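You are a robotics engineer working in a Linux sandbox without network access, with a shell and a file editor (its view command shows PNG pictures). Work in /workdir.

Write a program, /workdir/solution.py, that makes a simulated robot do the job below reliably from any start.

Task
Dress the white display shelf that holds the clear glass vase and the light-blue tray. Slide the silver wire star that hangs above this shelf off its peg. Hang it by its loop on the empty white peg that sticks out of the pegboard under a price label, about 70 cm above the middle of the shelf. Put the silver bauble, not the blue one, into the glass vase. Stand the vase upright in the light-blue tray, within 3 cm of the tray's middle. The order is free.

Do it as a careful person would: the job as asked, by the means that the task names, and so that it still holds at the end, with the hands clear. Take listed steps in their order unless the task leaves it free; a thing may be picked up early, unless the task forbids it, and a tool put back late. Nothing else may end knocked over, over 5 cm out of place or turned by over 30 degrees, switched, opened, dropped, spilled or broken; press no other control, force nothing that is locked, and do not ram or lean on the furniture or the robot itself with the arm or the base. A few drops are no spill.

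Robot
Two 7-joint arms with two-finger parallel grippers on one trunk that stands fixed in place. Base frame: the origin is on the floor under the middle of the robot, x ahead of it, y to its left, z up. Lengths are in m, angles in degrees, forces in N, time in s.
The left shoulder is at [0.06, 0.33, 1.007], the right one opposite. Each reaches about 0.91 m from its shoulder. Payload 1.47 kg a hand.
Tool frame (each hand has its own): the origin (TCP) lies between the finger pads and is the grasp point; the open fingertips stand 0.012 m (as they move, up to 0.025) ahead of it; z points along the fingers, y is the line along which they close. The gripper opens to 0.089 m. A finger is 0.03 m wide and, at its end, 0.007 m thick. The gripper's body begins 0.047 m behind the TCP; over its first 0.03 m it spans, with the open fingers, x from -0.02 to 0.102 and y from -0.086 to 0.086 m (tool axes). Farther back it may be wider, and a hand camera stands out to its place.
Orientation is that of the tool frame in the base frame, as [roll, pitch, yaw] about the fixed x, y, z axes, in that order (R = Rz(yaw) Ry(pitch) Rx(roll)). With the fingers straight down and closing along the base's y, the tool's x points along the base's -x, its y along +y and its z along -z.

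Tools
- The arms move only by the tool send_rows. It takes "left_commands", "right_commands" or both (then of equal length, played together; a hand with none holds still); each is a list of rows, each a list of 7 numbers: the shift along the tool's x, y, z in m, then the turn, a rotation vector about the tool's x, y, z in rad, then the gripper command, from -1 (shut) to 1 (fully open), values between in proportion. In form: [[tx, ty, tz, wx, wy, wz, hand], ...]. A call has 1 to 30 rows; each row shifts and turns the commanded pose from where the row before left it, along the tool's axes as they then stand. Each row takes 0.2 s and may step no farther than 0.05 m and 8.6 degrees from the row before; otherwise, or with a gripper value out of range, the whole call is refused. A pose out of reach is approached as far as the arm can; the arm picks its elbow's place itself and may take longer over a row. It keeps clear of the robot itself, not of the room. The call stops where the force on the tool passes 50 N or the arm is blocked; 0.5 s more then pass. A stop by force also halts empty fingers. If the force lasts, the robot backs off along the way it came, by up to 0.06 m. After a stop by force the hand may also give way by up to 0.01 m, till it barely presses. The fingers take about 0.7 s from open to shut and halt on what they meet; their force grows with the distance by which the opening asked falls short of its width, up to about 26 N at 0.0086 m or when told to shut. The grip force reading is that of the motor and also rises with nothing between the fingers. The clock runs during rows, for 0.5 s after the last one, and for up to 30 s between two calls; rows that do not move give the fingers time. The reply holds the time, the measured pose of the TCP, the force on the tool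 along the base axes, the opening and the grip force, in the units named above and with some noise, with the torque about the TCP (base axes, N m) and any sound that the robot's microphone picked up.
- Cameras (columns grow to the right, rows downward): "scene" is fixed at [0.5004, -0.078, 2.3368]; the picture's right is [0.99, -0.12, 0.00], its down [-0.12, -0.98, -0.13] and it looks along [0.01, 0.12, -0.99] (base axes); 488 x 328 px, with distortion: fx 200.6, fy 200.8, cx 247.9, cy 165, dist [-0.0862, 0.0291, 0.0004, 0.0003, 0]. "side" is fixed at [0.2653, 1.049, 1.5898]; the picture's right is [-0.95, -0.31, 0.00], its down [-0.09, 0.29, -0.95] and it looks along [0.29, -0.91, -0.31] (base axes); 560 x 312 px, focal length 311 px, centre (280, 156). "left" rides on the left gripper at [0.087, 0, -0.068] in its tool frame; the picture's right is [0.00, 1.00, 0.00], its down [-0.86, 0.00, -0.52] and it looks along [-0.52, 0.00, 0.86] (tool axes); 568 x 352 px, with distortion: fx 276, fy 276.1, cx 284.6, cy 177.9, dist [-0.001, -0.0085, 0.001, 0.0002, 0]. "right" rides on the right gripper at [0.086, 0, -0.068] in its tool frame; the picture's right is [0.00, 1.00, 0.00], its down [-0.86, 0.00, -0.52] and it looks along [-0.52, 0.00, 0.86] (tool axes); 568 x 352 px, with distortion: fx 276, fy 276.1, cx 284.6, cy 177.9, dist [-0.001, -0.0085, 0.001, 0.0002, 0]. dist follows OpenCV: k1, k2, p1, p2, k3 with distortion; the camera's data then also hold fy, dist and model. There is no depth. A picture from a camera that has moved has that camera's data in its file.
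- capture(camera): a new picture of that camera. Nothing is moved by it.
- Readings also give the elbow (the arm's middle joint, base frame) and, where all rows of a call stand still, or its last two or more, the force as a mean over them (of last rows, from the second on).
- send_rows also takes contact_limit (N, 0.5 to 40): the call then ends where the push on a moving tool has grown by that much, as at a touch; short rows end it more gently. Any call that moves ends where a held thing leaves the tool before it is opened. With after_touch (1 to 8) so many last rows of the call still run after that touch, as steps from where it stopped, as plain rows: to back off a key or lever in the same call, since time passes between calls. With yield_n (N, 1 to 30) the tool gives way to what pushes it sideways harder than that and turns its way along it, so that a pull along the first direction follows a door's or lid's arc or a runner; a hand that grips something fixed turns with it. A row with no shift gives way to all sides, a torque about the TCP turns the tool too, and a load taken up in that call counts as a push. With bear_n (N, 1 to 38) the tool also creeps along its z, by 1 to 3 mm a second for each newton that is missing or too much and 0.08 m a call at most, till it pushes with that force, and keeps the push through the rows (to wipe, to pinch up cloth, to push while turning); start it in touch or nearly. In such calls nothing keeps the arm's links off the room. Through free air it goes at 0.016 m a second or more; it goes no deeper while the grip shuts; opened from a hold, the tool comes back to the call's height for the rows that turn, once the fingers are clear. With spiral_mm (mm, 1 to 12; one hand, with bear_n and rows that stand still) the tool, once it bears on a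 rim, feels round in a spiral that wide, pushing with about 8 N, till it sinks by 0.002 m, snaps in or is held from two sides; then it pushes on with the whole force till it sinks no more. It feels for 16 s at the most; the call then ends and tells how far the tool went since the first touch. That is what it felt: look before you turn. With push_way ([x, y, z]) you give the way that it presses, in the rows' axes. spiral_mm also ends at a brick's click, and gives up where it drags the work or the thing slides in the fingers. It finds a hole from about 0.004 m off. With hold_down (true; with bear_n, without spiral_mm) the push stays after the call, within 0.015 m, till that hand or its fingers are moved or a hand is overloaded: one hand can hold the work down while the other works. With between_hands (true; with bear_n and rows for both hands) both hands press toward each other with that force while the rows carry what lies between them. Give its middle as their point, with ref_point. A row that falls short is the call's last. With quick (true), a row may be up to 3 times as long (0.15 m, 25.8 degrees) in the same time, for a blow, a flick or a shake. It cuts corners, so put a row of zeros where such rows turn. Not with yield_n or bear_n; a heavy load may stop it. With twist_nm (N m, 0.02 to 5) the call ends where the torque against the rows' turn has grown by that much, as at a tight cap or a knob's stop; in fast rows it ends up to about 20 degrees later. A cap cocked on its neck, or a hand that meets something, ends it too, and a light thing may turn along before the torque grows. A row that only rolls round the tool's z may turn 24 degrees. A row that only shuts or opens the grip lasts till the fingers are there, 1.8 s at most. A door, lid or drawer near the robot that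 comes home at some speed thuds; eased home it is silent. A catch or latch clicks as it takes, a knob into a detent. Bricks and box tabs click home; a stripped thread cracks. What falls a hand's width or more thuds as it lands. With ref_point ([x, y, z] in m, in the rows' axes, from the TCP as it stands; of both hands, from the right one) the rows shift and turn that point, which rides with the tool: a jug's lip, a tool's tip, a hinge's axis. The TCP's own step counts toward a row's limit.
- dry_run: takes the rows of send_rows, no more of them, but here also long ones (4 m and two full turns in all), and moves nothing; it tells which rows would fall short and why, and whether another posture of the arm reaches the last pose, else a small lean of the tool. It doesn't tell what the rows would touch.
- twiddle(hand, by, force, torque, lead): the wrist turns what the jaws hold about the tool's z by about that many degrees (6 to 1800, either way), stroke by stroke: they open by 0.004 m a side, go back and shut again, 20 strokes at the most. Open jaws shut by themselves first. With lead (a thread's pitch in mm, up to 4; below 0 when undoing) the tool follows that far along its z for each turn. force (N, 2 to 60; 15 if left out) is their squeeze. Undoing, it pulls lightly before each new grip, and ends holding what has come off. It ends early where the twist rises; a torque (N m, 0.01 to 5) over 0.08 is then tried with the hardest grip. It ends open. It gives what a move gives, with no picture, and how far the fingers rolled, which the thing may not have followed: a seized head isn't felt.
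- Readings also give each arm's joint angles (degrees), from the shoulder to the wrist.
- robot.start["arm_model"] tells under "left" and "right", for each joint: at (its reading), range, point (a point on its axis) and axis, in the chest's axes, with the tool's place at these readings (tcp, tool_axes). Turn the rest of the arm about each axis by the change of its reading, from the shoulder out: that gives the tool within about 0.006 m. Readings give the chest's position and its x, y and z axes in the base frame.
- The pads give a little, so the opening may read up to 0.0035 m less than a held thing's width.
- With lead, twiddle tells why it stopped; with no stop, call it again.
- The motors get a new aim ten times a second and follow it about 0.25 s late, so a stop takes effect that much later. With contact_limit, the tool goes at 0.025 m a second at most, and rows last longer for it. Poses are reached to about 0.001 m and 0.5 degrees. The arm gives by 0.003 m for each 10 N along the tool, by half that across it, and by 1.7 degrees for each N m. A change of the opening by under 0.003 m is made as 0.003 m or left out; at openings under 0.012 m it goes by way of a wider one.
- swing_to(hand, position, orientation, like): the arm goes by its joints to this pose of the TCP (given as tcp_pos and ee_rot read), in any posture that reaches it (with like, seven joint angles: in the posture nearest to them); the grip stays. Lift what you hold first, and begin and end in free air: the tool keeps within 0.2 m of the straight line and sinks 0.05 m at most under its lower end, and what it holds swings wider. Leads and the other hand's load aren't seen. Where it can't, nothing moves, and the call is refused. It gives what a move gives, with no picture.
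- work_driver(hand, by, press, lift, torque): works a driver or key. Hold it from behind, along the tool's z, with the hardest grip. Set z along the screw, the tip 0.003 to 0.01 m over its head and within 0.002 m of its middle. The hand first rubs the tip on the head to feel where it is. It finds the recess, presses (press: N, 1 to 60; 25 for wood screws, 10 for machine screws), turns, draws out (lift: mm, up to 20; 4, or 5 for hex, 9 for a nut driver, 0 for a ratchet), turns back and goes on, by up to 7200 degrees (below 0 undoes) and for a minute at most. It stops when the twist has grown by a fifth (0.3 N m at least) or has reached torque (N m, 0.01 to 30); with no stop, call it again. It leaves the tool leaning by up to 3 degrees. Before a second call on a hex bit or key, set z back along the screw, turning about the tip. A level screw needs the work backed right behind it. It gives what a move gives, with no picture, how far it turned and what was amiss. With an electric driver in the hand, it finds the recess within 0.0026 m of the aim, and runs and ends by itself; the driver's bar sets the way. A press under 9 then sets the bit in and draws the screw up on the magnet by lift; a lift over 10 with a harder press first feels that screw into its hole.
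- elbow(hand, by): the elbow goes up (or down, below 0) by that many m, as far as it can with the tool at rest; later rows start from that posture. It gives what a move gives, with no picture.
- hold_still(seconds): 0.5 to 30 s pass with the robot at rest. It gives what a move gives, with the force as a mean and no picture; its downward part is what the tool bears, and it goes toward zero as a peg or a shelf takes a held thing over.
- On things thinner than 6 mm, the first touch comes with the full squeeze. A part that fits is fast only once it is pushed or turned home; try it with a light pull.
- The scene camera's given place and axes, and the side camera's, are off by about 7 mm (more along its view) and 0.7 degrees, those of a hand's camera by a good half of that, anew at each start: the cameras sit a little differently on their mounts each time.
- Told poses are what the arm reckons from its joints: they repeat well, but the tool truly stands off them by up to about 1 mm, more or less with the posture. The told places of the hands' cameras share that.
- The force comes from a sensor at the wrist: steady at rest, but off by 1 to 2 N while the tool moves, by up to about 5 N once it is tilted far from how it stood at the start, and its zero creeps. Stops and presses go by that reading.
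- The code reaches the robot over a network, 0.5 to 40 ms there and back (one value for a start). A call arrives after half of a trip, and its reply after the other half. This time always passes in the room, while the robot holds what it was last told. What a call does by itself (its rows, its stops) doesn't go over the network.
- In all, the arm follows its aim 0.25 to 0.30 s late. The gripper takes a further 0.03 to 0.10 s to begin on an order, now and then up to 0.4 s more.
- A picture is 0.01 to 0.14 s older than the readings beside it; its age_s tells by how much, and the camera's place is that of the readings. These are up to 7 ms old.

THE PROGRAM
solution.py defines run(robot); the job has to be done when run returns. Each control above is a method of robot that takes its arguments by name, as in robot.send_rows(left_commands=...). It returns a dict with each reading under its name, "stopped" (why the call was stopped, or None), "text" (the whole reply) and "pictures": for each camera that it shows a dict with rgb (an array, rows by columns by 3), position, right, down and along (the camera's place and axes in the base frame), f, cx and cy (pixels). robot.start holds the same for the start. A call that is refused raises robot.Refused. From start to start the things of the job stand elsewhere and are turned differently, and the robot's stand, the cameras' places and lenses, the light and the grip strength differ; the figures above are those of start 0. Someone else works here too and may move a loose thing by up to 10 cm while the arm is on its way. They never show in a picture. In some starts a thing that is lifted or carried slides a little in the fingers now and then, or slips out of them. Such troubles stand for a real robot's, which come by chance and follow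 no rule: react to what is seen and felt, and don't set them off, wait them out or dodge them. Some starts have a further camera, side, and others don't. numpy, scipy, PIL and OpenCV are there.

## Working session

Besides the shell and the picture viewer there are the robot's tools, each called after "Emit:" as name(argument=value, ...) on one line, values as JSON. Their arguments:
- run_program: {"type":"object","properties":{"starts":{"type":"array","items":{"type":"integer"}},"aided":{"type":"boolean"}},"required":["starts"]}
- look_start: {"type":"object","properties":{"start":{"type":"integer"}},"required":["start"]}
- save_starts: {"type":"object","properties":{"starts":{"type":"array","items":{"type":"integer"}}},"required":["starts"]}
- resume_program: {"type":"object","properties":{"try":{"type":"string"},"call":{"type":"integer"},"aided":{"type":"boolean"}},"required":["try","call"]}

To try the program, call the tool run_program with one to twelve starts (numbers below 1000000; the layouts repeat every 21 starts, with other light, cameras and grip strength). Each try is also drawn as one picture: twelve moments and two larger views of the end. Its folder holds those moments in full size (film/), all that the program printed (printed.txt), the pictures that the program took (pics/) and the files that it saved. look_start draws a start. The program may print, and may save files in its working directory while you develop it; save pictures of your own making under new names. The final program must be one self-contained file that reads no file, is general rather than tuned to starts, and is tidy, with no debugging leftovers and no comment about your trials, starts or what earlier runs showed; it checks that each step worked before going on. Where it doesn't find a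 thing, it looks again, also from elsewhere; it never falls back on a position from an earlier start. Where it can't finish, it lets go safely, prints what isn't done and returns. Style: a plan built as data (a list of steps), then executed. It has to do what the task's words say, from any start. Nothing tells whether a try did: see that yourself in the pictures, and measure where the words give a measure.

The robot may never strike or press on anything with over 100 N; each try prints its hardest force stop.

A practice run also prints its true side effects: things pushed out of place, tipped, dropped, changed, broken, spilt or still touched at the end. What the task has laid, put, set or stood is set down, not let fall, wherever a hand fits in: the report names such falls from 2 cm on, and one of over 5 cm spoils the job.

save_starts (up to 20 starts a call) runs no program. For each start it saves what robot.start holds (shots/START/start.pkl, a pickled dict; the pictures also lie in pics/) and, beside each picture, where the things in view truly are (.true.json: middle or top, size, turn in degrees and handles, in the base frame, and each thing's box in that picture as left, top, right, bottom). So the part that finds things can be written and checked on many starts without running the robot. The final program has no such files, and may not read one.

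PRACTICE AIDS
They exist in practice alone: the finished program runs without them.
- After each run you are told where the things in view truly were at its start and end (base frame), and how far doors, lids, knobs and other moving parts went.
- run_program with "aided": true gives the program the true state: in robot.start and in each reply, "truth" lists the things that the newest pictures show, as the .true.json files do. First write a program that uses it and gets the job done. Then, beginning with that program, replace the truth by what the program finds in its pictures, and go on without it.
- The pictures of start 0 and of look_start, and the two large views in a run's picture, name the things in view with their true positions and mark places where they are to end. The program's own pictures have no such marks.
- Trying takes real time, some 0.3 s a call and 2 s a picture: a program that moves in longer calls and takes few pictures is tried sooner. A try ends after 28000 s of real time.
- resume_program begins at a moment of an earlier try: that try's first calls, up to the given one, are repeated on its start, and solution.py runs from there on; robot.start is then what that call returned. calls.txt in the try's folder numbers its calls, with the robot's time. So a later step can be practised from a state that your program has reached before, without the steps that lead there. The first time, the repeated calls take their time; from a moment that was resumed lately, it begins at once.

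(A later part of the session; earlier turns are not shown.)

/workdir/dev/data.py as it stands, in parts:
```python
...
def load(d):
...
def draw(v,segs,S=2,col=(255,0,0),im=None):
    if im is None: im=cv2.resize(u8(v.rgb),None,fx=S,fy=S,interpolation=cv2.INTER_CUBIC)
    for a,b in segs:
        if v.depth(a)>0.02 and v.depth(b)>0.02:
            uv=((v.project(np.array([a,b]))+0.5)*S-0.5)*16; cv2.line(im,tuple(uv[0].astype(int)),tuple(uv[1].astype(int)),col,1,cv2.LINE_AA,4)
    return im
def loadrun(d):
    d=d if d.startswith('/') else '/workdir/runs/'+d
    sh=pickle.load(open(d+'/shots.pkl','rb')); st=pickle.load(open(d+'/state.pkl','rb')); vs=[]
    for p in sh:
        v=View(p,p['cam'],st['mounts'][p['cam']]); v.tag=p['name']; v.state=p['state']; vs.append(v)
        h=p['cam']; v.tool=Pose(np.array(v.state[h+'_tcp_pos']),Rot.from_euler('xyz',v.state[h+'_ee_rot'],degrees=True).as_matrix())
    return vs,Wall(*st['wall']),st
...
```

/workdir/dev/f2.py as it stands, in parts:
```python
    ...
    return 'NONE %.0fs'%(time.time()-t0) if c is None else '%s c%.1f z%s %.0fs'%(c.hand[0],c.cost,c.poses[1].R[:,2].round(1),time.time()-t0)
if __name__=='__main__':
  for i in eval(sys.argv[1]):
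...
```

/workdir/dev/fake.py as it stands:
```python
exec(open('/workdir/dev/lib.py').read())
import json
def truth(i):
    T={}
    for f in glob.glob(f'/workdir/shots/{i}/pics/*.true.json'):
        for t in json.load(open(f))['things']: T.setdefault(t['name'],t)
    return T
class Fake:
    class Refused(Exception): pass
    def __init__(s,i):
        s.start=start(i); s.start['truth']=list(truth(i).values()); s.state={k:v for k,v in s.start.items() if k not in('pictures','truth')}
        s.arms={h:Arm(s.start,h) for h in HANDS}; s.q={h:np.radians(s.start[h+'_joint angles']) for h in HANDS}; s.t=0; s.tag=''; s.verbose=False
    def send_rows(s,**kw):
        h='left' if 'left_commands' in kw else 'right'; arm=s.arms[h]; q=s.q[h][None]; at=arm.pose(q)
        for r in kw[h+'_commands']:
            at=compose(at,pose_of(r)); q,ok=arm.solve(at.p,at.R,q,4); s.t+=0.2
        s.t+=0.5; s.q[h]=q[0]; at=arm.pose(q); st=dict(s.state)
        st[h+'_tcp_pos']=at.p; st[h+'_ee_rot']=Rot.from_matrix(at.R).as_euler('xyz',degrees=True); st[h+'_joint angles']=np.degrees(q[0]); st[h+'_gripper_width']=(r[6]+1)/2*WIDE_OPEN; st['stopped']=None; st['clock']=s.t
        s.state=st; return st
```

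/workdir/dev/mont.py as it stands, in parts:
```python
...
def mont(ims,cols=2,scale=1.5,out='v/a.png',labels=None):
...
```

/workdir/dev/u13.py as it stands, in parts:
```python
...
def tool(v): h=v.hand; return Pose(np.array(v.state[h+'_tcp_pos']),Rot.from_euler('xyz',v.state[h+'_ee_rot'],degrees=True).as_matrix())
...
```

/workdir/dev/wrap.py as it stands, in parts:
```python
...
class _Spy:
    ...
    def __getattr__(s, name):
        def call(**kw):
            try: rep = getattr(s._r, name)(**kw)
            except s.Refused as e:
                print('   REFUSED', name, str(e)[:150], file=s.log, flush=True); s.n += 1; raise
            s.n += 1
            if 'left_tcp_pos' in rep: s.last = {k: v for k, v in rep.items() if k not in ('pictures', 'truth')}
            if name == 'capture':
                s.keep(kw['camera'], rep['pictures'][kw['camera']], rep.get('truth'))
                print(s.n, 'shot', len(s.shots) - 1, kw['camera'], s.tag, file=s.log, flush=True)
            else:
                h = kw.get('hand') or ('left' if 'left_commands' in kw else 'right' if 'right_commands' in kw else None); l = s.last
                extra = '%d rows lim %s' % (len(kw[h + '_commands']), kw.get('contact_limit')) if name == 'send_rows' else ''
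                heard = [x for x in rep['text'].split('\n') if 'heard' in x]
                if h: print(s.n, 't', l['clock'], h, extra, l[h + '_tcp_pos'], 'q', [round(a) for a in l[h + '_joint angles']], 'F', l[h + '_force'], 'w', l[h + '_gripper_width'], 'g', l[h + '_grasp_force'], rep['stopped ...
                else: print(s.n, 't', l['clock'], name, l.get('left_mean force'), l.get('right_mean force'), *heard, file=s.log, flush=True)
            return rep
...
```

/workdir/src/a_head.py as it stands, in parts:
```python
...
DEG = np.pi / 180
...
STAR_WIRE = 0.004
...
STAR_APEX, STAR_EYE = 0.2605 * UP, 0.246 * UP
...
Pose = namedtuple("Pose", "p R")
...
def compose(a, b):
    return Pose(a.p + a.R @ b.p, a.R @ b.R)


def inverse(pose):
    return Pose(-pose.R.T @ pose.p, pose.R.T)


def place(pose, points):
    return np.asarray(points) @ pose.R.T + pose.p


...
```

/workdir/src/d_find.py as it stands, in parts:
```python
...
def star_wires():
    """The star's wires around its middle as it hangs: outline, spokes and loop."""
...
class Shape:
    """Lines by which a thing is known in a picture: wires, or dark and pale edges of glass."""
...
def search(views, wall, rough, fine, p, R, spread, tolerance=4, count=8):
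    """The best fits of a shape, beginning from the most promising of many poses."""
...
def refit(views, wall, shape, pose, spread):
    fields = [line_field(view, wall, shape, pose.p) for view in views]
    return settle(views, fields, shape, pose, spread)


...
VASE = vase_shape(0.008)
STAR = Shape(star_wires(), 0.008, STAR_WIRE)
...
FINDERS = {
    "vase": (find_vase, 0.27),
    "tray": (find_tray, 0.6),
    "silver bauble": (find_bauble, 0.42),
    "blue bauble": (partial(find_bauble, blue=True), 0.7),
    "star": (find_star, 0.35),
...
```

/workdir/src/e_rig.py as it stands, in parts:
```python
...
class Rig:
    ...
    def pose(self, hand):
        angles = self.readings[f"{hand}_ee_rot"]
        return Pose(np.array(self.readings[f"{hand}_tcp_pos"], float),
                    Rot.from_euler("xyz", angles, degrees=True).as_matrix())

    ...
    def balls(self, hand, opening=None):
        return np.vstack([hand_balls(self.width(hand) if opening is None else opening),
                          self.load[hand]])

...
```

```bash
cd /workdir; for s in 41 48; do echo ---- $s; awk '/== take_star/{c++} c>=1' runs/017_start$s/log.txt | grep -v "choose\|^== \|shot" | head -24 | cut -c1-170; done; grep -h "find held" runs/017_start*/log.txt | awk '$6>1.1' | cut -c1-100 | head -50
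```

```text
---- 41
73 t 182.3 left 1 rows lim None [0.351, 0.5605, 1.1757] q [27, -69, -45, 126, -24, 71, -17] F [-0.9, 1.6, -0.6] w 0.0177 g 0.1 
74 t 188.3 left 27 rows lim None [0.5198, 0.4839, 1.2751] q [39, -48, -54, 122, -141, -4, -76] F [-0.3, 2.9, -1.5] w 0.0177 g 0.0 
   find star [24] [0.5943, 0.4851, 1.2219] [0.0, -0.0, -0.0] s0.92 2.1s
76 t 190.9 left 1 rows lim None [0.5202, 0.4834, 1.2739] q [40, -48, -54, 122, -142, -4, -76] F [0.4, 2.8, -1.1] w 0.0177 g 0.0 
77 t 192.1 hold_still [0.01, 2.76, -1.34] [0.0, 0.02, 0.09]
78 t 195.5 left 14 rows lim 4 [0.589, 0.4837, 1.2743] q [57, -44, -65, 112, -143, 0, -76] F [-0.1, 2.7, -1.2] w 0.0177 g 0.0 
79 t 196.5 left 1 rows lim None [0.5892, 0.4838, 1.2743] q [57, -43, -65, 112, -143, 0, -76] F [0.2, 2.8, -0.8] w 0.0044 g 24.5 
80 t 197.7 left 3 rows lim None [0.5891, 0.4849, 1.2861] q [57, -42, -64, 111, -142, -1, -76] F [-0.3, 2.9, -3.1] w 0.0044 g 24.8 
81 t 198.8 hold_still [-0.16, 2.8, -3.15] [0.1, 0.06, 0.21]
82 t 206.2 left 17 rows lim 3 [0.4399, 0.484, 1.3045] q [17, -49, -42, 124, -137, -18, -74] F [0.4, 3.1, -3.4] w 0.0044 g 24.3 
83 t 219.7 left 30 rows lim 3 [0.4877, 0.1989, 1.3051] q [-23, -46, 22, 129, -110, -8, -64] F [0.1, 2.6, -3.1] w 0.0044 g 24.5 
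84 t 223.9 left 10 rows lim 3 [0.5134, 0.1357, 1.2812] q [-37, -47, 39, 124, -110, -7, -57] F [0.2, 2.4, -3.2] w 0.0044 g 24.6 
86 t 228.6 right 15 rows lim None [0.3305, -0.0837, 1.3222] q [52, -57, -13, 160, -16, -22, 4] F [0.1, 0.0, 0.5] w 0.0883 g 0.1 
   find held [26] [0.5293, 0.1525, 1.2136] [13.6, -0.4, 0.4] s0.13 0.5s
88 t 231.0 right 4 rows lim None [0.318, -0.0965, 1.415] q [57, -59, -10, 134, -13, 20, 5] F [0.3, 0.4, 0.2] w 0.0883 g 0.1 
   find held [27] [0.4836, 0.1521, 1.2157] [13.4, 14.0, 3.0] s0.10 0.6s
90 t 234.7 right 7 rows lim None [0.3725, -0.0422, 1.3196] q [57, -44, -12, 152, -1, -25, 6] F [0.3, 0.4, 0.5] w 0.0883 g 0.0 
   find held [28] [0.5313, 0.1513, 1.2099] [13.6, -22.7, -2.0] s0.15 0.5s
   !! regard the star isn't to be seen in the hand
   !! regard_star the star isn't to be seen in the hand
   !! hang_star the star isn't to be seen in the hand
92 t 241.0 right 18 rows lim None [0.3379, -0.5537, 1.1895] q [27, -68, -46, 120, -16, 77, -21] F [0.1, 0.1, 0.5] w 0.0883 g 0.0 
93 t 245.2 left 13 rows lim 3 [0.5125, 0.1351, 1.2789] q [-35, -46, 38, 124, -109, -7, -59] F [0.0, 2.8, -3.1] w 0.0044 g 24.9 
95 t 249.2 right 13 rows lim None [0.3328, -0.0731, 1.3281] q [51, -56, -6, 157, 0, -18, -5] F [0.2, 0.5, 0.1] w 0.0887 g 0.0 
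---- 48
78 t 195.8 left 1 rows lim None [0.2853, 0.5384, 1.1739] q [17, -82, -34, 136, -31, 75, -9] F [0.1, 0.5, -0.7] w 0.0179 g 0.0 
79 t 201.3 left 25 rows lim None [0.4719, 0.4333, 1.2733] q [47, -60, -26, 145, 71, -32, 86] F [0.9, 0.6, -0.6] w 0.0176 g 0.0 
   find star [25] [0.5456, 0.4348, 1.2238] [0.1, 0.1, -0.2] s0.91 0.7s
81 t 203.7 left 1 rows lim None [0.4713, 0.4339, 1.2755] q [46, -59, -26, 144, 71, -32, 85] F [1.1, 1.1, -1.0] w 0.0176 g 0.2 
82 t 204.8 hold_still [1.22, 0.81, -0.67] [-0.19, 0.01, 0.57]
83 t 208.2 left 14 rows lim 4 [0.54, 0.434, 1.2759] q [60, -51, -39, 138, 56, -34, 95] F [1.0, 0.9, -0.9] w 0.0176 g 0.2 
84 t 209.1 left 1 rows lim None [0.5402, 0.434, 1.2758] q [59, -51, -39, 138, 56, -34, 94] F [1.1, 0.8, -0.7] w 0.0038 g 24.7 
85 t 210.4 left 4 rows lim None [0.5404, 0.4338, 1.2879] q [58, -49, -38, 135, 59, -32, 93] F [1.2, 0.7, -2.4] w 0.0038 g 24.4 
86 t 211.6 hold_still [1.03, 0.81, -2.42] [-0.29, 0.21, -0.05]
87 t 218.9 left 18 rows lim 3 [0.3883, 0.4337, 1.3054] q [43, -69, -15, 137, 105, -38, 53] F [1.1, 0.7, -2.3] w 0.0038 g 24.4 
88 t 232.2 left 30 rows lim 3 [0.4365, 0.1504, 1.3022] q [22, -28, 31, 129, 91, -47, 100] F [1.2, 0.8, -2.2] w 0.0038 g 24.6 
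89 t 236.3 left 10 rows lim 3 [0.4627, 0.0874, 1.278] q [19, -13, 39, 122, 84, -58, 102] F [1.1, 0.8, -2.6] w 0.0038 g 24.5 
91 t 241.4 right 15 rows lim None [0.2802, -0.1233, 1.3313] q [38, -75, 12, 155, 73, 5, -60] F [-0.6, 0.1, 0.5] w 0.089 g 0.0 
   find held [27] [0.4722, 0.1022, 1.2209] [14.1, -0.7, 0.5] s0.22 0.5s
93 t 244.6 right 4 rows lim None [0.262, -0.1438, 1.4135] q [17, -71, 5, 134, 47, 42, -35] F [-0.2, -0.3, -0.1] w 0.089 g 0.2 
   find held [28] [0.4705, 0.1022, 1.2173] [14.1, 0.7, 0.4] s0.15 0.6s
95 t 247.4 right 3 rows lim None [0.3181, -0.1144, 1.3469] q [29, -66, 7, 146, 70, 19, -48] F [-0.1, 0.3, -0.2] w 0.089 g 0.1 
   find held [29] [0.4707, 0.1035, 1.218] [14.1, 0.7, -0.2] s0.17 0.9s
   !! regard the star isn't to be seen in the hand
   !! regard_star the star isn't to be seen in the hand
   !! hang_star the star isn't to be seen in the hand
97 t 252.0 right 14 rows lim None [0.2955, -0.555, 1.1974] q [0, -48, -34, 116, -4, 85, -34] F [-0.4, -0.1, -0.2] w 0.089 g 0.1 
98 t 256.1 left 13 rows lim 3 [0.4612, 0.0864, 1.2803] q [19, -13, 40, 122, 84, -58, 101] F [1.2, 0.9, -2.4] w 0.0038 g 24.5 
100 t 260.6 right 13 rows lim None [0.2867, -0.1191, 1.3412] q [22, -75, 14, 151, 78, 20, -57] F [0.4, -0.5, 0.0] w 0.089 g 0.1 
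   find held [27] [0.5162, 0.0395, 1.2238] [0.2, 0.4, -0.3] s0.33 0.5s
   find held [28] [0.4693, 0.0397, 1.224] [-0.0, 0.7, -0.3] s0.28 0.4s
   find held [26] [0.4606, 0.019, 1.2335] [7.1, -0.2, 0.5] s0.38 0.5s
   find held [26] [0.5293, 0.1525, 1.2136] [13.6, -0.4, 0.4] s0.13 0.5s
   find held [27] [0.4836, 0.1521, 1.2157] [13.4, 14.0, 3.0] s0.10 0.6s
   find held [28] [0.5313, 0.1513, 1.2099] [13.6, -22.7, -2.0] s0.15 0.5s
   find held [30] [0.5029, 0.1498, 1.2258] [14.2, -6.7, -0.7] s0.09 0.4s
   find held [31] [0.5208, 0.1513, 1.2137] [14.2, -1.7, 0.3] s0.11 0.4s
   find held [32] [0.5535, 0.146, 1.2398] [14.0, -20.0, -2.9] s0.08 0.7s
   find held [34] [0.5263, 0.1533, 1.2027] [14.0, -1.0, 0.3] s0.11 0.4s
   find held [35] [0.5206, 0.1533, 1.2135] [14.0, -1.8, 1.2] s0.10 0.4s
   find held [36] [0.5215, 0.1526, 1.2394] [14.0, -18.3, -1.2] s0.14 0.4s
   find held [38] [0.4244, 0.4857, 1.2493] [-0.1, -1.2, -0.1] s0.12 0.6s
   find held [39] [0.4194, 0.4856, 1.2729] [-0.1, 2.2, 0.0] s0.11 0.5s
   find held [40] [0.4335, 0.4859, 1.236] [-0.1, -0.3, -0.0] s0.12 0.5s
   find held [26] [0.5171, -0.0108, 1.2233] [-0.1, 0.4, 0.2] s0.40 0.5s
   find held [32] [0.5107, -0.0397, 1.2218] [-6.7, 8.3, -0.1] s0.34 0.9s
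   find held [33] [0.4129, 0.1118, 1.2256] [-6.9, 1.2, -15.0] s0.19 0.6s
   find held [34] [0.402, 0.1094, 1.2325] [-6.1, 5.2, -15.2] s0.43 0.4s
   find held [27] [0.4722, 0.1022, 1.2209] [14.1, -0.7, 0.5] s0.22 0.5s
   find held [28] [0.4705, 0.1022, 1.2173] [14.1, 0.7, 0.4] s0.15 0.6s
   find held [29] [0.4707, 0.1035, 1.218] [14.1, 0.7, -0.2] s0.17 0.9s
   find held [31] [0.4694, 0.101, 1.2222] [13.9, 1.0, 0.5] s0.17 0.5s
   find held [32] [0.4673, 0.101, 1.2227] [13.9, 0.8, 0.0] s0.14 0.9s
   find held [33] [0.4685, 0.0984, 1.2242] [13.9, -0.5, 0.2] s0.23 0.5s
   find held [35] [0.4673, 0.098, 1.2281] [14.1, 0.5, -1.1] s0.26 0.5s
   find held [26] [0.4664, 0.0374, 1.2252] [-0.1, 0.2, -0.2] s0.37 0.4s
   find held [26] [0.4607, -0.0402, 1.2204] [-6.9, 6.8, -0.0] s0.37 0.6s
   find held [26] [0.414, -0.0626, 1.2239] [0.0, 4.1, -0.3] s0.40 0.5s
   find held [26] [0.468, -0.0404, 1.2277] [-6.7, 0.5, -0.2] s0.32 0.7s
```

```bash
cd /workdir; python3 - <<'E'
exec(open('/workdir/dev/data.py').read())
ims=[];L=[]
for d in ['017_start41','017_start48']:
    vs,wall,st=loadrun(d); F=st['finds']; k=[i for i,f in enumerate(F) if f[0]=='grasp'][0]
    own=vs[F[k][1][0]]; exp=compose(own.tool,inverse(Pose(*F[k][2])))
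    for f in F[k:k+3]:
        v=vs[f[1][0]]; ims.append(draw(v,[(place(exp,a),place(exp,b)) for a,b in star_wires()],S=2)); L.append('%s %s s%.2f'%(d,f[1],f[3]))
ims=[ims[i] for i in (0,3,1,4,2,5)];L=[L[i] for i in (0,3,1,4,2,5)]
mont(ims,2,0.75,labels=L)
E
```

```text
(no output)
```

View /workdir/v/a.png

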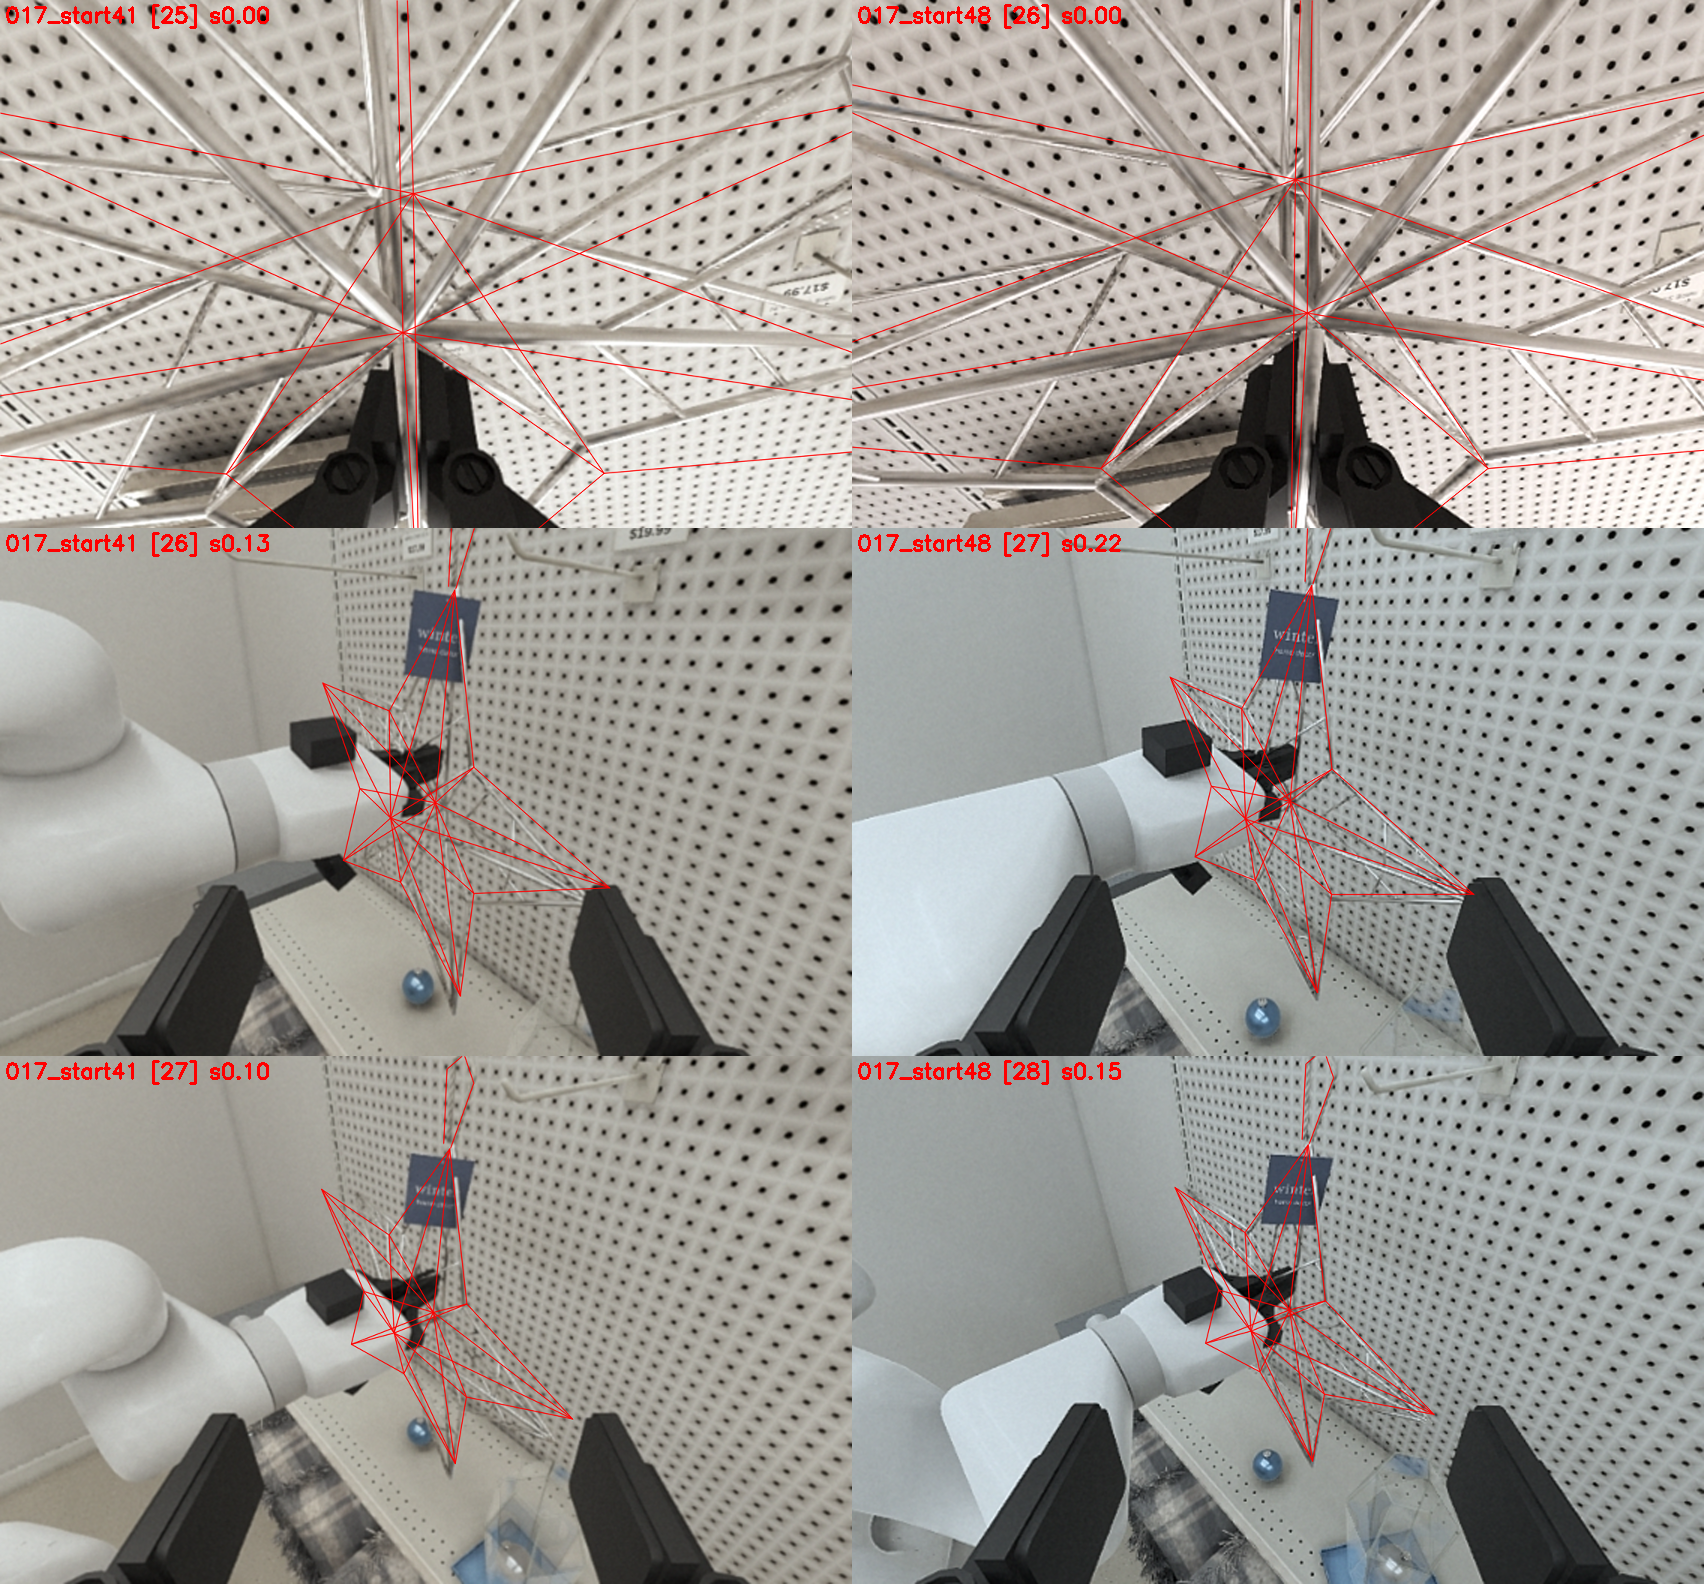

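```bash
cd /workdir; cat > dev/w6.py <<'E'
exec(open('/workdir/dev/data.py').read())
def held6(views, wall, shape, rough, expected, tool, doubt, n=30000, tol=6):
    d=np.random.default_rng(0).normal(size=(n,6))*doubt
    d*=np.random.default_rng(1).uniform(0.2,1,(n,1))
    turns=Rot.from_rotvec(d[:,3:]@tool.R.T).as_matrix()
    p=tool.p+turns@(expected.p-tool.p)+d[:,:3]@tool.R.T
    spread=np.repeat([0.002,1.5*DEG],3)
    S=search(views,wall,rough,shape,p,turns@expected.R,spread,tol,4)
    return refit(views,wall,shape,S[0].pose,spread/2),S
rough=Shape(star_wires(),0.016,STAR_WIRE)
def rel(s,exp,tool):
    e=(place(s.pose,STAR_EYE)-place(exp,STAR_EYE))*1000; r=np.degrees(Rot.from_matrix(exp.R.T@s.pose.R).as_rotvec())
    return 'eye%s rpy%s s%.2f'%(e.round().astype(int),r.round(1),s.score)
if __name__=='__main__':
  for d in sorted(glob.glob('runs/017_start*')):
    vs,wall,st=loadrun(d[5:]); F=st['finds']; k=[i for i,f in enumerate(F) if f[0]=='grasp'][0]
    own=vs[F[k][1][0]]; exp=compose(own.tool,inverse(Pose(*F[k][2]))); oth=vs[F[k+1][1][0]]
    doubt=np.array([0.006,0.001,0.006,8*DEG,10*DEG,2*DEG]); o=[]
    t0=time.time()
    for V in ([own],[oth],[own,oth]): o.append(rel(held6(V,wall,STAR,rough,exp,own.tool,doubt)[0],exp,own.tool))
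    print(d[-2:],'w%.4f cam%+.0f'%(own.state[own.hand+'_gripper_width'],own.tool.R[2,0]),' | '.join(o),'%.0fs'%(time.time()-t0),flush=True)
E
python3 dev/w6.py
```

```text
38 w0.0032 cam-1 eye[ 1  0 -1] rpy[ 0.1  0.  -0.2] s0.43 | eye[-1 -7  7] rpy[0.4 0.5 0.1] s0.40 | eye[5 0 1] rpy[0.1 0.6 0.2] s0.39 4s
39 w0.0029 cam-1 eye[-1 -1 -1] rpy[-0.5 -0.2 -0.3] s0.36 | eye[2 0 3] rpy[-0.6  0.7  0.3] s0.33 | eye[4 1 1] rpy[-0.8  0.7  0.4] s0.36 4s
40 w0.0036 cam-1 eye[ 0  1 -1] rpy[-0.4  0.2 -0. ] s0.47 | eye[-2  0  3] rpy[0.  0.1 0.4] s0.38 | eye[1 2 1] rpy[-0.4  0.3  0.2] s0.41 4s
41 w0.0044 cam-1 eye[0 3 1] rpy[-1.7 -0.1 -9.8] s0.53 | eye[4 1 0] rpy[ -1.7  -0.1 -10.9] s0.38 | eye[ 2 -1  1] rpy[ -1.3  -0.2 -10.4] s0.43 4s
42 w0.0032 cam-1 eye[1 2 0] rpy[0.2 0.2 0.5] s0.46 | eye[-1 -3  2] rpy[ 0.3  0.2 -0.1] s0.43 | eye[1 0 0] rpy[0.5 0.2 0.1] s0.45 4s
45 w0.0040 cam-1 eye[32  4 -7] rpy[-0.8  9.2  2.9] s0.35 | eye[27 -1 -4] rpy[0.3 7.9 0.5] s0.34 | eye[28  1 -6] rpy[-0.   8.1  0.5] s0.35 3s
46 w0.0036 cam-1 eye[17 -4 -2] rpy[ 0.3  4.8 -0.7] s0.38 | eye[13 -6  0] rpy[0.4 4.4 0.4] s0.43 | eye[15 -3 -2] rpy[0.1 4.5 0.3] s0.45 3s
48 w0.0038 cam-1 eye[1 2 2] rpy[-0.8  0.1 -3.4] s0.48 | eye[ 0 -3  1] rpy[-0.5  0.  -3.7] s0.43 | eye[ 1 -1  1] rpy[-0.3 -0.  -3.7] s0.47 3s
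49 w0.0032 cam-1 eye[0 2 0] rpy[-0.4  0.2 -0.5] s0.36 | eye[-1 -2  2] rpy[-0.1  0.3  0.5] s0.42 | eye[1 1 0] rpy[-0.4  0.5  0.1] s0.40 3s
51 w0.0043 cam-1 eye[29  3 -4] rpy[-0.6  7.8  2.2] s0.43 | eye[21 -4 -2] rpy[0.3 6.6 0.4] s0.40 | eye[23 -1 -4] rpy[0.2 6.8 0.5] s0.42 3s
52 w0.0041 cam-1 eye[13  1 -3] rpy[-0.5  3.8  0.6] s0.47 | eye[13 -1  2] rpy[-0.3  3.7 -0.1] s0.43 | eye[15  1 -1] rpy[-0.2  3.9  0.4] s0.45 3s
53 w0.0032 cam-1 eye[0 0 0] rpy[ 0.3  0.3 -0.7] s0.40 | eye[ 1 -4  4] rpy[0.5 0.4 0.1] s0.36 | eye[ 4 -1  1] rpy[0.5 0.5 0.3] s0.39 3s
```

```bash
cd /workdir; for s in 46; do echo ---- $s; awk '/== take_vase/{c++} c>=1' runs/017_start$s/log.txt | grep -v "choose\|^== \|shot" | head -14 | cut -c1-190; awk '/== take_vase/{c++} c>=2' runs/017_start$s/log.txt | grep -v "choose\|^== \|shot" | head -10 | cut -c1-170; done; echo ---- 38;  awk '/== take_vase/{c++} c>=1' runs/017_start38/log.txt | grep -v "choose\|^== \|shot" | head -24 | cut -c1-190; echo ---- 45; awk '/== take_bauble/{c++} c>=1' runs/017_start45/log.txt | grep "choose\|== take\|== let\|!!" | head -20; echo; for d in runs/01[567]_start*; do echo -n "${d:5:3}${d:14} "; awk '/== take_vase/{c++} c>=1' $d/log.txt | grep -B2 -m1 "== weigh" | head -2 | awk '{printf "t%s z%s F%s w%s g%s | ", $3,$11,$(NF-4),$(NF-2),$NF}'; echo; done | paste - - | cut -c1-220
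```

```text
---- 46
58 t 148.1 right 1 rows lim None [0.2498, -0.5, 1.1762] q [32, -89, -21, 136, -41, 96, 10] F [0.6, -0.7, -1.3] w 0.0296 g 0.0 
59 t 153.2 right 19 rows lim None [0.5742, -0.3279, 1.0984] q [22, -5, -16, 106, -14, 65, -47] F [0.4, -0.3, -0.8] w 0.0296 g 0.0 
   find vase [20] [0.5586, -0.3187, 0.761] [0.0, 0.0, -3.6] s0.53 0.7s
61 t 155.7 right 1 rows lim None [0.5755, -0.3309, 1.0992] q [22, -5, -16, 105, -14, 66, -47] F [0.4, -0.3, -0.6] w 0.0296 g 0.0 
62 t 156.8 hold_still [-0.05, 0.15, -0.26] [0.5, -0.1, -0.75]
63 t 159.8 right 12 rows lim 4 [0.5907, -0.3399, 1.0416] q [20, -1, -17, 111, -14, 56, -47] F [0.5, -0.2, -0.4] w 0.0296 g 0.1 
64 t 161.0 right 1 rows lim None [0.5909, -0.3397, 1.0414] q [20, -1, -17, 111, -14, 56, -47] F [-0.5, 0.5, -0.6] w 0.0032 g 25.9 
65 t 162.3 right 4 rows lim None [0.5917, -0.3394, 1.0604] q [20, -2, -17, 109, -13, 59, -48] F [0.2, 1.4, 0.4] w 0.0032 g 25.8 
66 t 163.5 hold_still [0.02, 0.15, -0.21] [0.37, 1.59, 1.55]
67 t 164.6 right 7 rows lim 4 [0.5921, -0.3396, 1.0604] q [20, -2, -17, 108, -13, 59, -48] F [0.1, 0.7, -1.0] w 0.0032 g 25.5 stopped in row 3 (right hand): the force on the tool changed by 
68 t 165.5 right 1 rows lim None [0.5912, -0.3397, 1.0605] q [20, -2, -17, 108, -13, 59, -48] F [0.8, -0.3, -1.1] w 0.03 g 0.1 
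69 t 168.5 right 12 rows lim 5 [0.5759, -0.3298, 1.1176] q [21, -4, -16, 102, -13, 69, -48] F [0.5, -0.2, -1.1] w 0.03 g 0.1 
   !! weigh the vase hasn't come up with the hand
   !! take_vase the vase hasn't come up with the hand
85 t 208.3 right 1 rows lim None [0.2083, -0.5322, 1.171] q [63, -89, -19, 114, -43, 133, 21] F [1.4, -0.6, -1.2] w 0.03 g 0.0 
86 t 213.6 right 23 rows lim None [0.5826, -0.3326, 1.0993] q [78, -10, -68, 103, -24, 68, -41] F [0.7, 0.0, -0.9] w 0.03 g 0.0 
   find vase [27] [0.5642, -0.32, 0.761] [-0.0, -0.0, -3.6] s0.49 0.4s
88 t 215.2 right 1 rows lim None [0.5806, -0.3305, 1.0995] q [78, -11, -67, 104, -24, 68, -40] F [0.7, -0.5, -1.0] w 0.03 g 0.0 
89 t 216.3 hold_still [0.24, 0.09, -0.36] [0.83, -0.5, -0.97]
90 t 219.5 right 13 rows lim 4 [0.5963, -0.3425, 1.0427] q [78, -1, -75, 110, -15, 56, -46] F [1.1, -0.1, -1.1] w 0.03 g 0.1 
91 t 220.7 right 1 rows lim None [0.5964, -0.3424, 1.0424] q [78, -2, -75, 110, -15, 56, -46] F [-0.5, -0.2, -0.8] w 0.0032 g 25.7 
92 t 222.0 right 4 rows lim None [0.5966, -0.3412, 1.0568] q [78, -1, -75, 107, -13, 59, -48] F [1.4, 0.6, -10.7] w 0.0032 g 25.7 
93 t 223.2 hold_still [0.25, 0.2, -0.46] [0.66, -0.21, -10.82]
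94 t 228.7 right 24 rows lim None [0.5187, 0.066, 1.069] q [82, 32, -52, 72, 7, 81, -21] F [0.6, -0.3, -10.6] w 0.0032 g 26.0 
---- 38
57 t 145.8 right 1 rows lim None [0.3241, -0.548, 1.1904] q [6, -61, -29, 132, -22, 68, -14] F [0.1, 0.0, 0.5] w 0.0299 g 0.0 
58 t 149.3 right 14 rows lim None [0.6624, -0.4175, 1.099] q [32, 20, -45, 81, 3, 70, -54] F [-0.1, 0.3, 0.1] w 0.0296 g 0.0 
   find vase [20] [0.6514, -0.4012, 0.762] [0.0, 0.0, -18.9] s0.46 0.4s
60 t 150.9 right 1 rows lim None [0.6646, -0.4166, 1.1008] q [32, 21, -45, 80, 3, 70, -51] F [-0.1, -0.3, 0.1] w 0.0296 g 0.0 
61 t 152.0 hold_still [-0.16, -0.25, 0.29] [-0.17, -0.2, -0.01]
62 t 155.2 right 13 rows lim 4 [0.6773, -0.4303, 1.0443] q [29, 24, -44, 85, 6, 63, -53] F [-0.1, -0.1, 0.1] w 0.0296 g 0.1 
63 t 157.1 right 1 rows lim None [0.6773, -0.4302, 1.0436] q [29, 24, -44, 85, 5, 63, -53] F [-0.7, 0.5, 0.0] w 0.0032 g 26.1 
64 t 158.2 right 3 rows lim None [0.6768, -0.4313, 1.0589] q [29, 23, -44, 84, 5, 64, -53] F [-0.5, -0.5, -10.3] w 0.0032 g 25.9 
65 t 159.3 hold_still [-0.39, -0.34, 0.14] [-0.14, -0.07, -9.65]
66 t 163.5 right 14 rows lim None [0.6583, -0.1935, 1.0695] q [48, 26, -39, 76, 0, 75, -28] F [-0.1, -0.1, -9.9] w 0.0032 g 25.0 
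   find held [21] [0.6268, -0.1705, 0.7898] [-2.8, 2.6, -18.7] s0.58 0.9s
   find tray [21] [0.6339, -0.1622, 0.762] [0.0, 0.0, 159.9] s0.66 0.3s
68 t 165.4 right 4 rows lim None [0.6505, -0.1962, 1.069] q [50, 20, -40, 84, -2, 69, -26] F [-0.1, 0.0, -9.5] w 0.0032 g 25.9 
   find held [22] [0.633, -0.1617, 0.7892] [0.2, 0.1, -18.4] s0.56 1.1s
   find tray [22] [0.6345, -0.1624, 0.762] [0.0, 0.0, 159.8] s0.64 0.2s
70 t 169.3 right 21 rows lim 5 [0.6509, -0.1964, 1.0484] q [50, 20, -40, 87, -3, 65, -25] F [0.1, -0.2, -7.2] w 0.0032 g 25.7 stopped in row 15 (right hand): the force on the tool changed by
71 t 170.4 right 1 rows lim None [0.6504, -0.1961, 1.0485] q [50, 20, -39, 88, -2, 65, -25] F [0.2, 0.3, 0.4] w 0.0299 g 0.1 
72 t 173.4 right 12 rows lim 5 [0.635, -0.1844, 1.1049] q [51, 18, -39, 80, -4, 74, -25] F [0.2, -0.1, -0.1] w 0.0299 g 0.0 
73 t 176.3 right 6 rows lim None [0.5893, -0.1962, 1.1605] q [49, -3, -38, 96, 10, 66, -33] F [0.0, 0.7, 1.1] w 0.0299 g 0.1 
75 t 179.5 right 3 rows lim None [0.523, -0.1899, 1.1334] q [44, -27, -24, 128, -16, 42, -6] F [0.3, 0.2, 1.1] w 0.0299 g 0.1 
   find vase [23, 24] [0.6419, -0.1614, 0.762] [0.0, -0.0, 33.5] s0.33 2.1s
   find tray [23, 24] [0.6343, -0.1623, 0.762] [-0.0, -0.0, 159.6] s0.57 0.5s
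77 t 185.5 right 13 rows lim None [0.3344, -0.5617, 1.1729] q [24, -72, -52, 126, -11, 71, -28] F [0.5, 0.1, 1.4] w 0.0299 g 0.1 
78 t 187.4 right 1 rows lim None [0.334, -0.5626, 1.1728] q [24, -72, -52, 125, -11, 71, -28] F [0.5, 0.1, 1.2] w 0.0884 g 0.0 
---- 45
== take_bauble
   choose ['left', 'right'] 240 None 4.6s
   choose ['left', 'right'] 240 None 5.1s
   !! reach no hand can get at the silver bauble
   !! seize no hand can get at the silver bauble
   !! take_bauble no hand can get at the silver bauble
== let_go_if_lost
   choose ['left'] 200 ('left', np.float64(3.2)) 1.8s
   choose ['right'] 200 ('right', np.float64(0.6)) 1.6s
   choose ['right'] 200 ('right', np.float64(0.5)) 3.1s
   choose ['right'] 200 ('right', np.float64(0.5)) 1.1s
   !! check_bauble the bauble lies on the shelf
== take_bauble
   choose ['left', 'right'] 240 ('left', np.float64(4.1)) 1.5s
== let_bauble_into_vase
   choose ['left'] 240 None 0.8s
   choose ['left'] 240 ('left', np.float64(1.1)) 1.4s
   choose ['right'] 200 ('right', np.float64(2.0)) 0.5s
   choose ('left', 'right') 200 ('right', np.float64(1.4)) 1.9s
   choose ('left', 'right') 200 ('right', np.float64(0.9)) 0.8s

01521 t160.3 z1.0409] F0.1] w0.0031 g25.7 | t161.8 z1.0613] F2.3] w0.0031 g20.9 | 	01523 t188.5 z1.0407] F0.1] w0.003 g25.8 | t190.7 z1.0559] F-10.0] w0.003 g26.0 | 
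01524 t149.8 z1.0412] F0.0] w0.0032 g23.4 | t151.3 z1.0556] F-9.9] w0.0032 g24.4 | 	01525 t169.1 z1.0423] F1.4] w0.0031 g26.2 | t170.2 z1.0573] F-8.8] w0.0031 g26.1 | 
01626 t189.6 z1.0398] F0.6] w0.0033 g21.0 | t191.0 z1.0548] F-10.0] w0.0033 g20.9 | 	01627 t157.4 z1.0416] F-0.3] w0.0032 g25.9 | t158.6 z1.0568] F-9.3] w0.0032 g25.8 | 
01628 t189.8 z1.0413] F-0.4] w0.0033 g25.9 | t191.2 z1.0558] F-10.1] w0.0033 g25.7 | 	01629 t229.9 z1.0417] F-0.2] w0.0032 g19.2 | t231.3 z1.0568] F-10.7] w0.0032 g18.9 | 
01630 t151.6 z1.0407] F-0.1] w0.0032 g26.1 | t152.9 z1.0565] F-10.0] w0.0032 g25.8 | 	01631 t168.6 z1.0397] F0.1] w0.0032 g18.8 | t170.0 z1.0554] F-10.3] w0.0032 g18.3 | 
01632 t175.5 z1.0408] F-0.1] w0.0032 g19.4 | t176.8 z1.0573] F-9.9] w0.0032 g19.9 | 	01633 t186.6 z1.0418] F0.0] w0.0031 g19.1 | t187.8 z1.0555] F-9.3] w0.0031 g19.3 | 
01634 t188.4 z1.0419] F-0.1] w0.0032 g25.8 | t189.7 z1.0565] F-9.9] w0.0032 g26.0 | 	01635 t205.4 z1.0418] F-0.1] w0.0031 g20.1 | t206.6 z1.0556] F-8.5] w0.0031 g19.9 | 
01636 t158.6 z1.0409] F-0.3] w0.0031 g25.6 | t160.1 z1.0565] F-9.9] w0.0031 g25.8 | 	01637 t189.6 z1.0413] F-1.8] w0.0032 g25.6 | t190.9 z1.0577] F-10.6] w0.0032 g25.3 | 
01738 t157.1 z1.0436] F0.0] w0.0032 g26.1 | t158.2 z1.0589] F-10.3] w0.0032 g25.9 | 	01739 t196.3 z1.0402] F-0.2] w0.0033 g25.7 | t197.7 z1.054] F-10.8] w0.0033 g25.7 | 
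01740 t144.4 z1.0434] F-0.1] w0.0031 g25.2 | t145.8 z1.0587] F-10.2] w0.0031 g26.2 | 	01741 t146.1 z1.0417] F0.1] w0.0032 g25.2 | t147.3 z1.0566] F-9.1] w0.0032 g25.7 | 
01742 t156.9 z1.041] F0.1] w0.0032 g26.0 | t158.4 z1.057] F-10.0] w0.0032 g25.8 | 	01745 t218.7 z1.0426] F0.2] w0.0032 g25.6 | t220.0 z1.0571] F-9.9] w0.0032 g25.7 | 
01746 t161.0 z1.0414] F-0.6] w0.0032 g25.9 | t162.3 z1.0604] F0.4] w0.0032 g25.8 | 	01748 t160.9 z1.0387] F-0.2] w0.0032 g26.1 | t162.2 z1.0551] F-10.5] w0.0032 g26.2 | 
01749 t158.9 z1.0418] F0.7] w0.0032 g22.0 | t161.2 z1.0577] F-9.1] w0.0032 g21.6 | 	01751 t150.3 z1.0404] F0.2] w0.0032 g19.9 | t151.7 z1.0555] F-9.6] w0.0032 g19.4 | 
01752 t137.8 z1.0402] F0.5] w0.0031 g23.7 | t139.1 z1.0565] F-9.2] w0.0031 g23.8 | 	01753 t156.8 z1.0421] F0.1] w0.0032 g25.7 | t158.3 z1.0574] F-9.5] w0.0032 g25.2 | 
```

```bash
cd /workdir; cat > dev/w7.py <<'E'
exec(open('/workdir/dev/w6.py').read().split("if __name__")[0])
rng=np.random.default_rng(5)
def jolt(exp,tool,d):
    T=Rot.from_rotvec(tool.R@d[3:]).as_matrix(); return Pose(tool.p+T@(exp.p-tool.p)+tool.R@d[:3],T@exp.R)
for d in sorted(glob.glob('runs/017_start*')):
    vs,wall,st=loadrun(d[5:]); F=st['finds']; k=[i for i,f in enumerate(F) if f[0]=='grasp'][0]
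    own=vs[F[k][1][0]]; exp=compose(own.tool,inverse(Pose(*F[k][2])))
    doubt=np.array([0.006,0.001,0.006,8*DEG,10*DEG,2*DEG]); ref=held6([own],wall,STAR,rough,exp,own.tool,doubt)[0].pose; o=[]
    for j in range(5):
        e=jolt(ref,own.tool,rng.uniform(-1,1,6)*[0.008,0.001,0.008,12*DEG,20*DEG,2*DEG]); s=held6([own],wall,STAR,rough,e,own.tool,doubt,n=40000,tol=7)[0]
        o.append('%.0f/%.2f'%(1000*np.linalg.norm(place(s.pose,STAR_EYE)-place(ref,STAR_EYE)),s.score))
    f=[f for f in F if f[0]=='held'][0]; v=vs[f[1][0]]; ref=Pose(*f[2]); o.append('| vase')
    for j in range(4):
        e=jolt(ref,v.tool,rng.uniform(-1,1,6)*[0.008,0.001,0.008,2*DEG,15*DEG,2*DEG]); s=held6([v],wall,VASE,VASE,e,v.tool,doubt*[1,1,1,0.3,1,1],n=20000,tol=7)[0]
        o.append('%.0f/%.2f'%(1000*np.linalg.norm(s.pose.p-ref.p),s.score))
    print(d[-2:],*o,flush=True)
E
python3 dev/w7.py
```

```text
38 0/0.43 0/0.43 0/0.43 0/0.43 0/0.43 | vase 0/0.58 0/0.58 0/0.58 8/0.59
39 0/0.36 0/0.36 0/0.36 0/0.36 0/0.36 | vase 0/0.54 0/0.54 8/0.52 0/0.54
40 0/0.47 0/0.47 0/0.47 0/0.46 0/0.47 | vase 0/0.63 1/0.63 1/0.63 5/0.50
41 0/0.53 0/0.53 0/0.53 0/0.53 0/0.53 | vase 2/0.54 0/0.55 0/0.55 4/0.50
42 0/0.46 0/0.46 0/0.46 0/0.46 0/0.46 | vase 0/0.66 4/0.69 4/0.69 4/0.69
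45 0/0.34 0/0.35 0/0.35 0/0.35 0/0.35 | vase 8/0.62 15/0.51 8/0.62 8/0.62
46 0/0.38 2/0.38 2/0.38 0/0.38 0/0.38 | vase 0/0.67 0/0.67 0/0.67 0/0.67
48 0/0.48 0/0.48 0/0.48 0/0.48 0/0.48 | vase 0/0.64 0/0.64 0/0.64 0/0.64
49 1/0.36 0/0.36 7/0.34 0/0.36 1/0.36 | vase 0/0.61 3/0.64 3/0.65 3/0.64
51 0/0.43 9/0.42 0/0.43 0/0.43 0/0.43 | vase 0/0.58 2/0.59 0/0.58 0/0.58
52 0/0.47 0/0.47 0/0.47 0/0.47 0/0.47 | vase 2/0.61 0/0.60 0/0.60 0/0.60
53 0/0.40 0/0.40 0/0.40 0/0.40 0/0.40 | vase 5/0.48 10/0.44 0/0.58 0/0.58
```

```bash
cd /workdir; cat > dev/moved.py <<'E'
exec(open('/workdir/dev/data.py').read())
B=pickle.load(open('/workdir/dev/balls.pkl','rb'))
for d in sorted(glob.glob('runs/%s_start*'%sys.argv[1])):
    n=int(d.split('start')[1]); T=truth(n%21); st=pickle.load(open(d+'/state.pkl','rb')); o=[]
    ref={'vase':T['faceted glass vase']['centre'],'tray':T['weighing tray floor']['top'],'silver bauble':B[n%21][0],'blue bauble':B[n%21][1],'star':T['wire star']['centre']}
    for name,p in ref.items():
        e=[np.linalg.norm(f[2][0][:2]-np.array(p)[:2]) for f in st['finds'] if f[0]==name and f[2] and f[3]>FINDERS[name][1]]
        if name=='vase': e=[np.linalg.norm(f[2][0][:2]-np.array(p)[:2]) for f in st['finds'] if f[0]==name and f[3]>0.27 and np.linalg.norm(f[2][0][:2]-st['things']['tray'][0][:2])>0.03]
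        if name=='star': e=e[:2]
        if e and max(e)>0.012: o.append((name,np.round(e,3).tolist()))
    if o: print(d,o)
E
python3 dev/moved.py '01[4567]'
```

```text
runs/015_start21 [('silver bauble', [0.002, 0.004, 0.603])]
```

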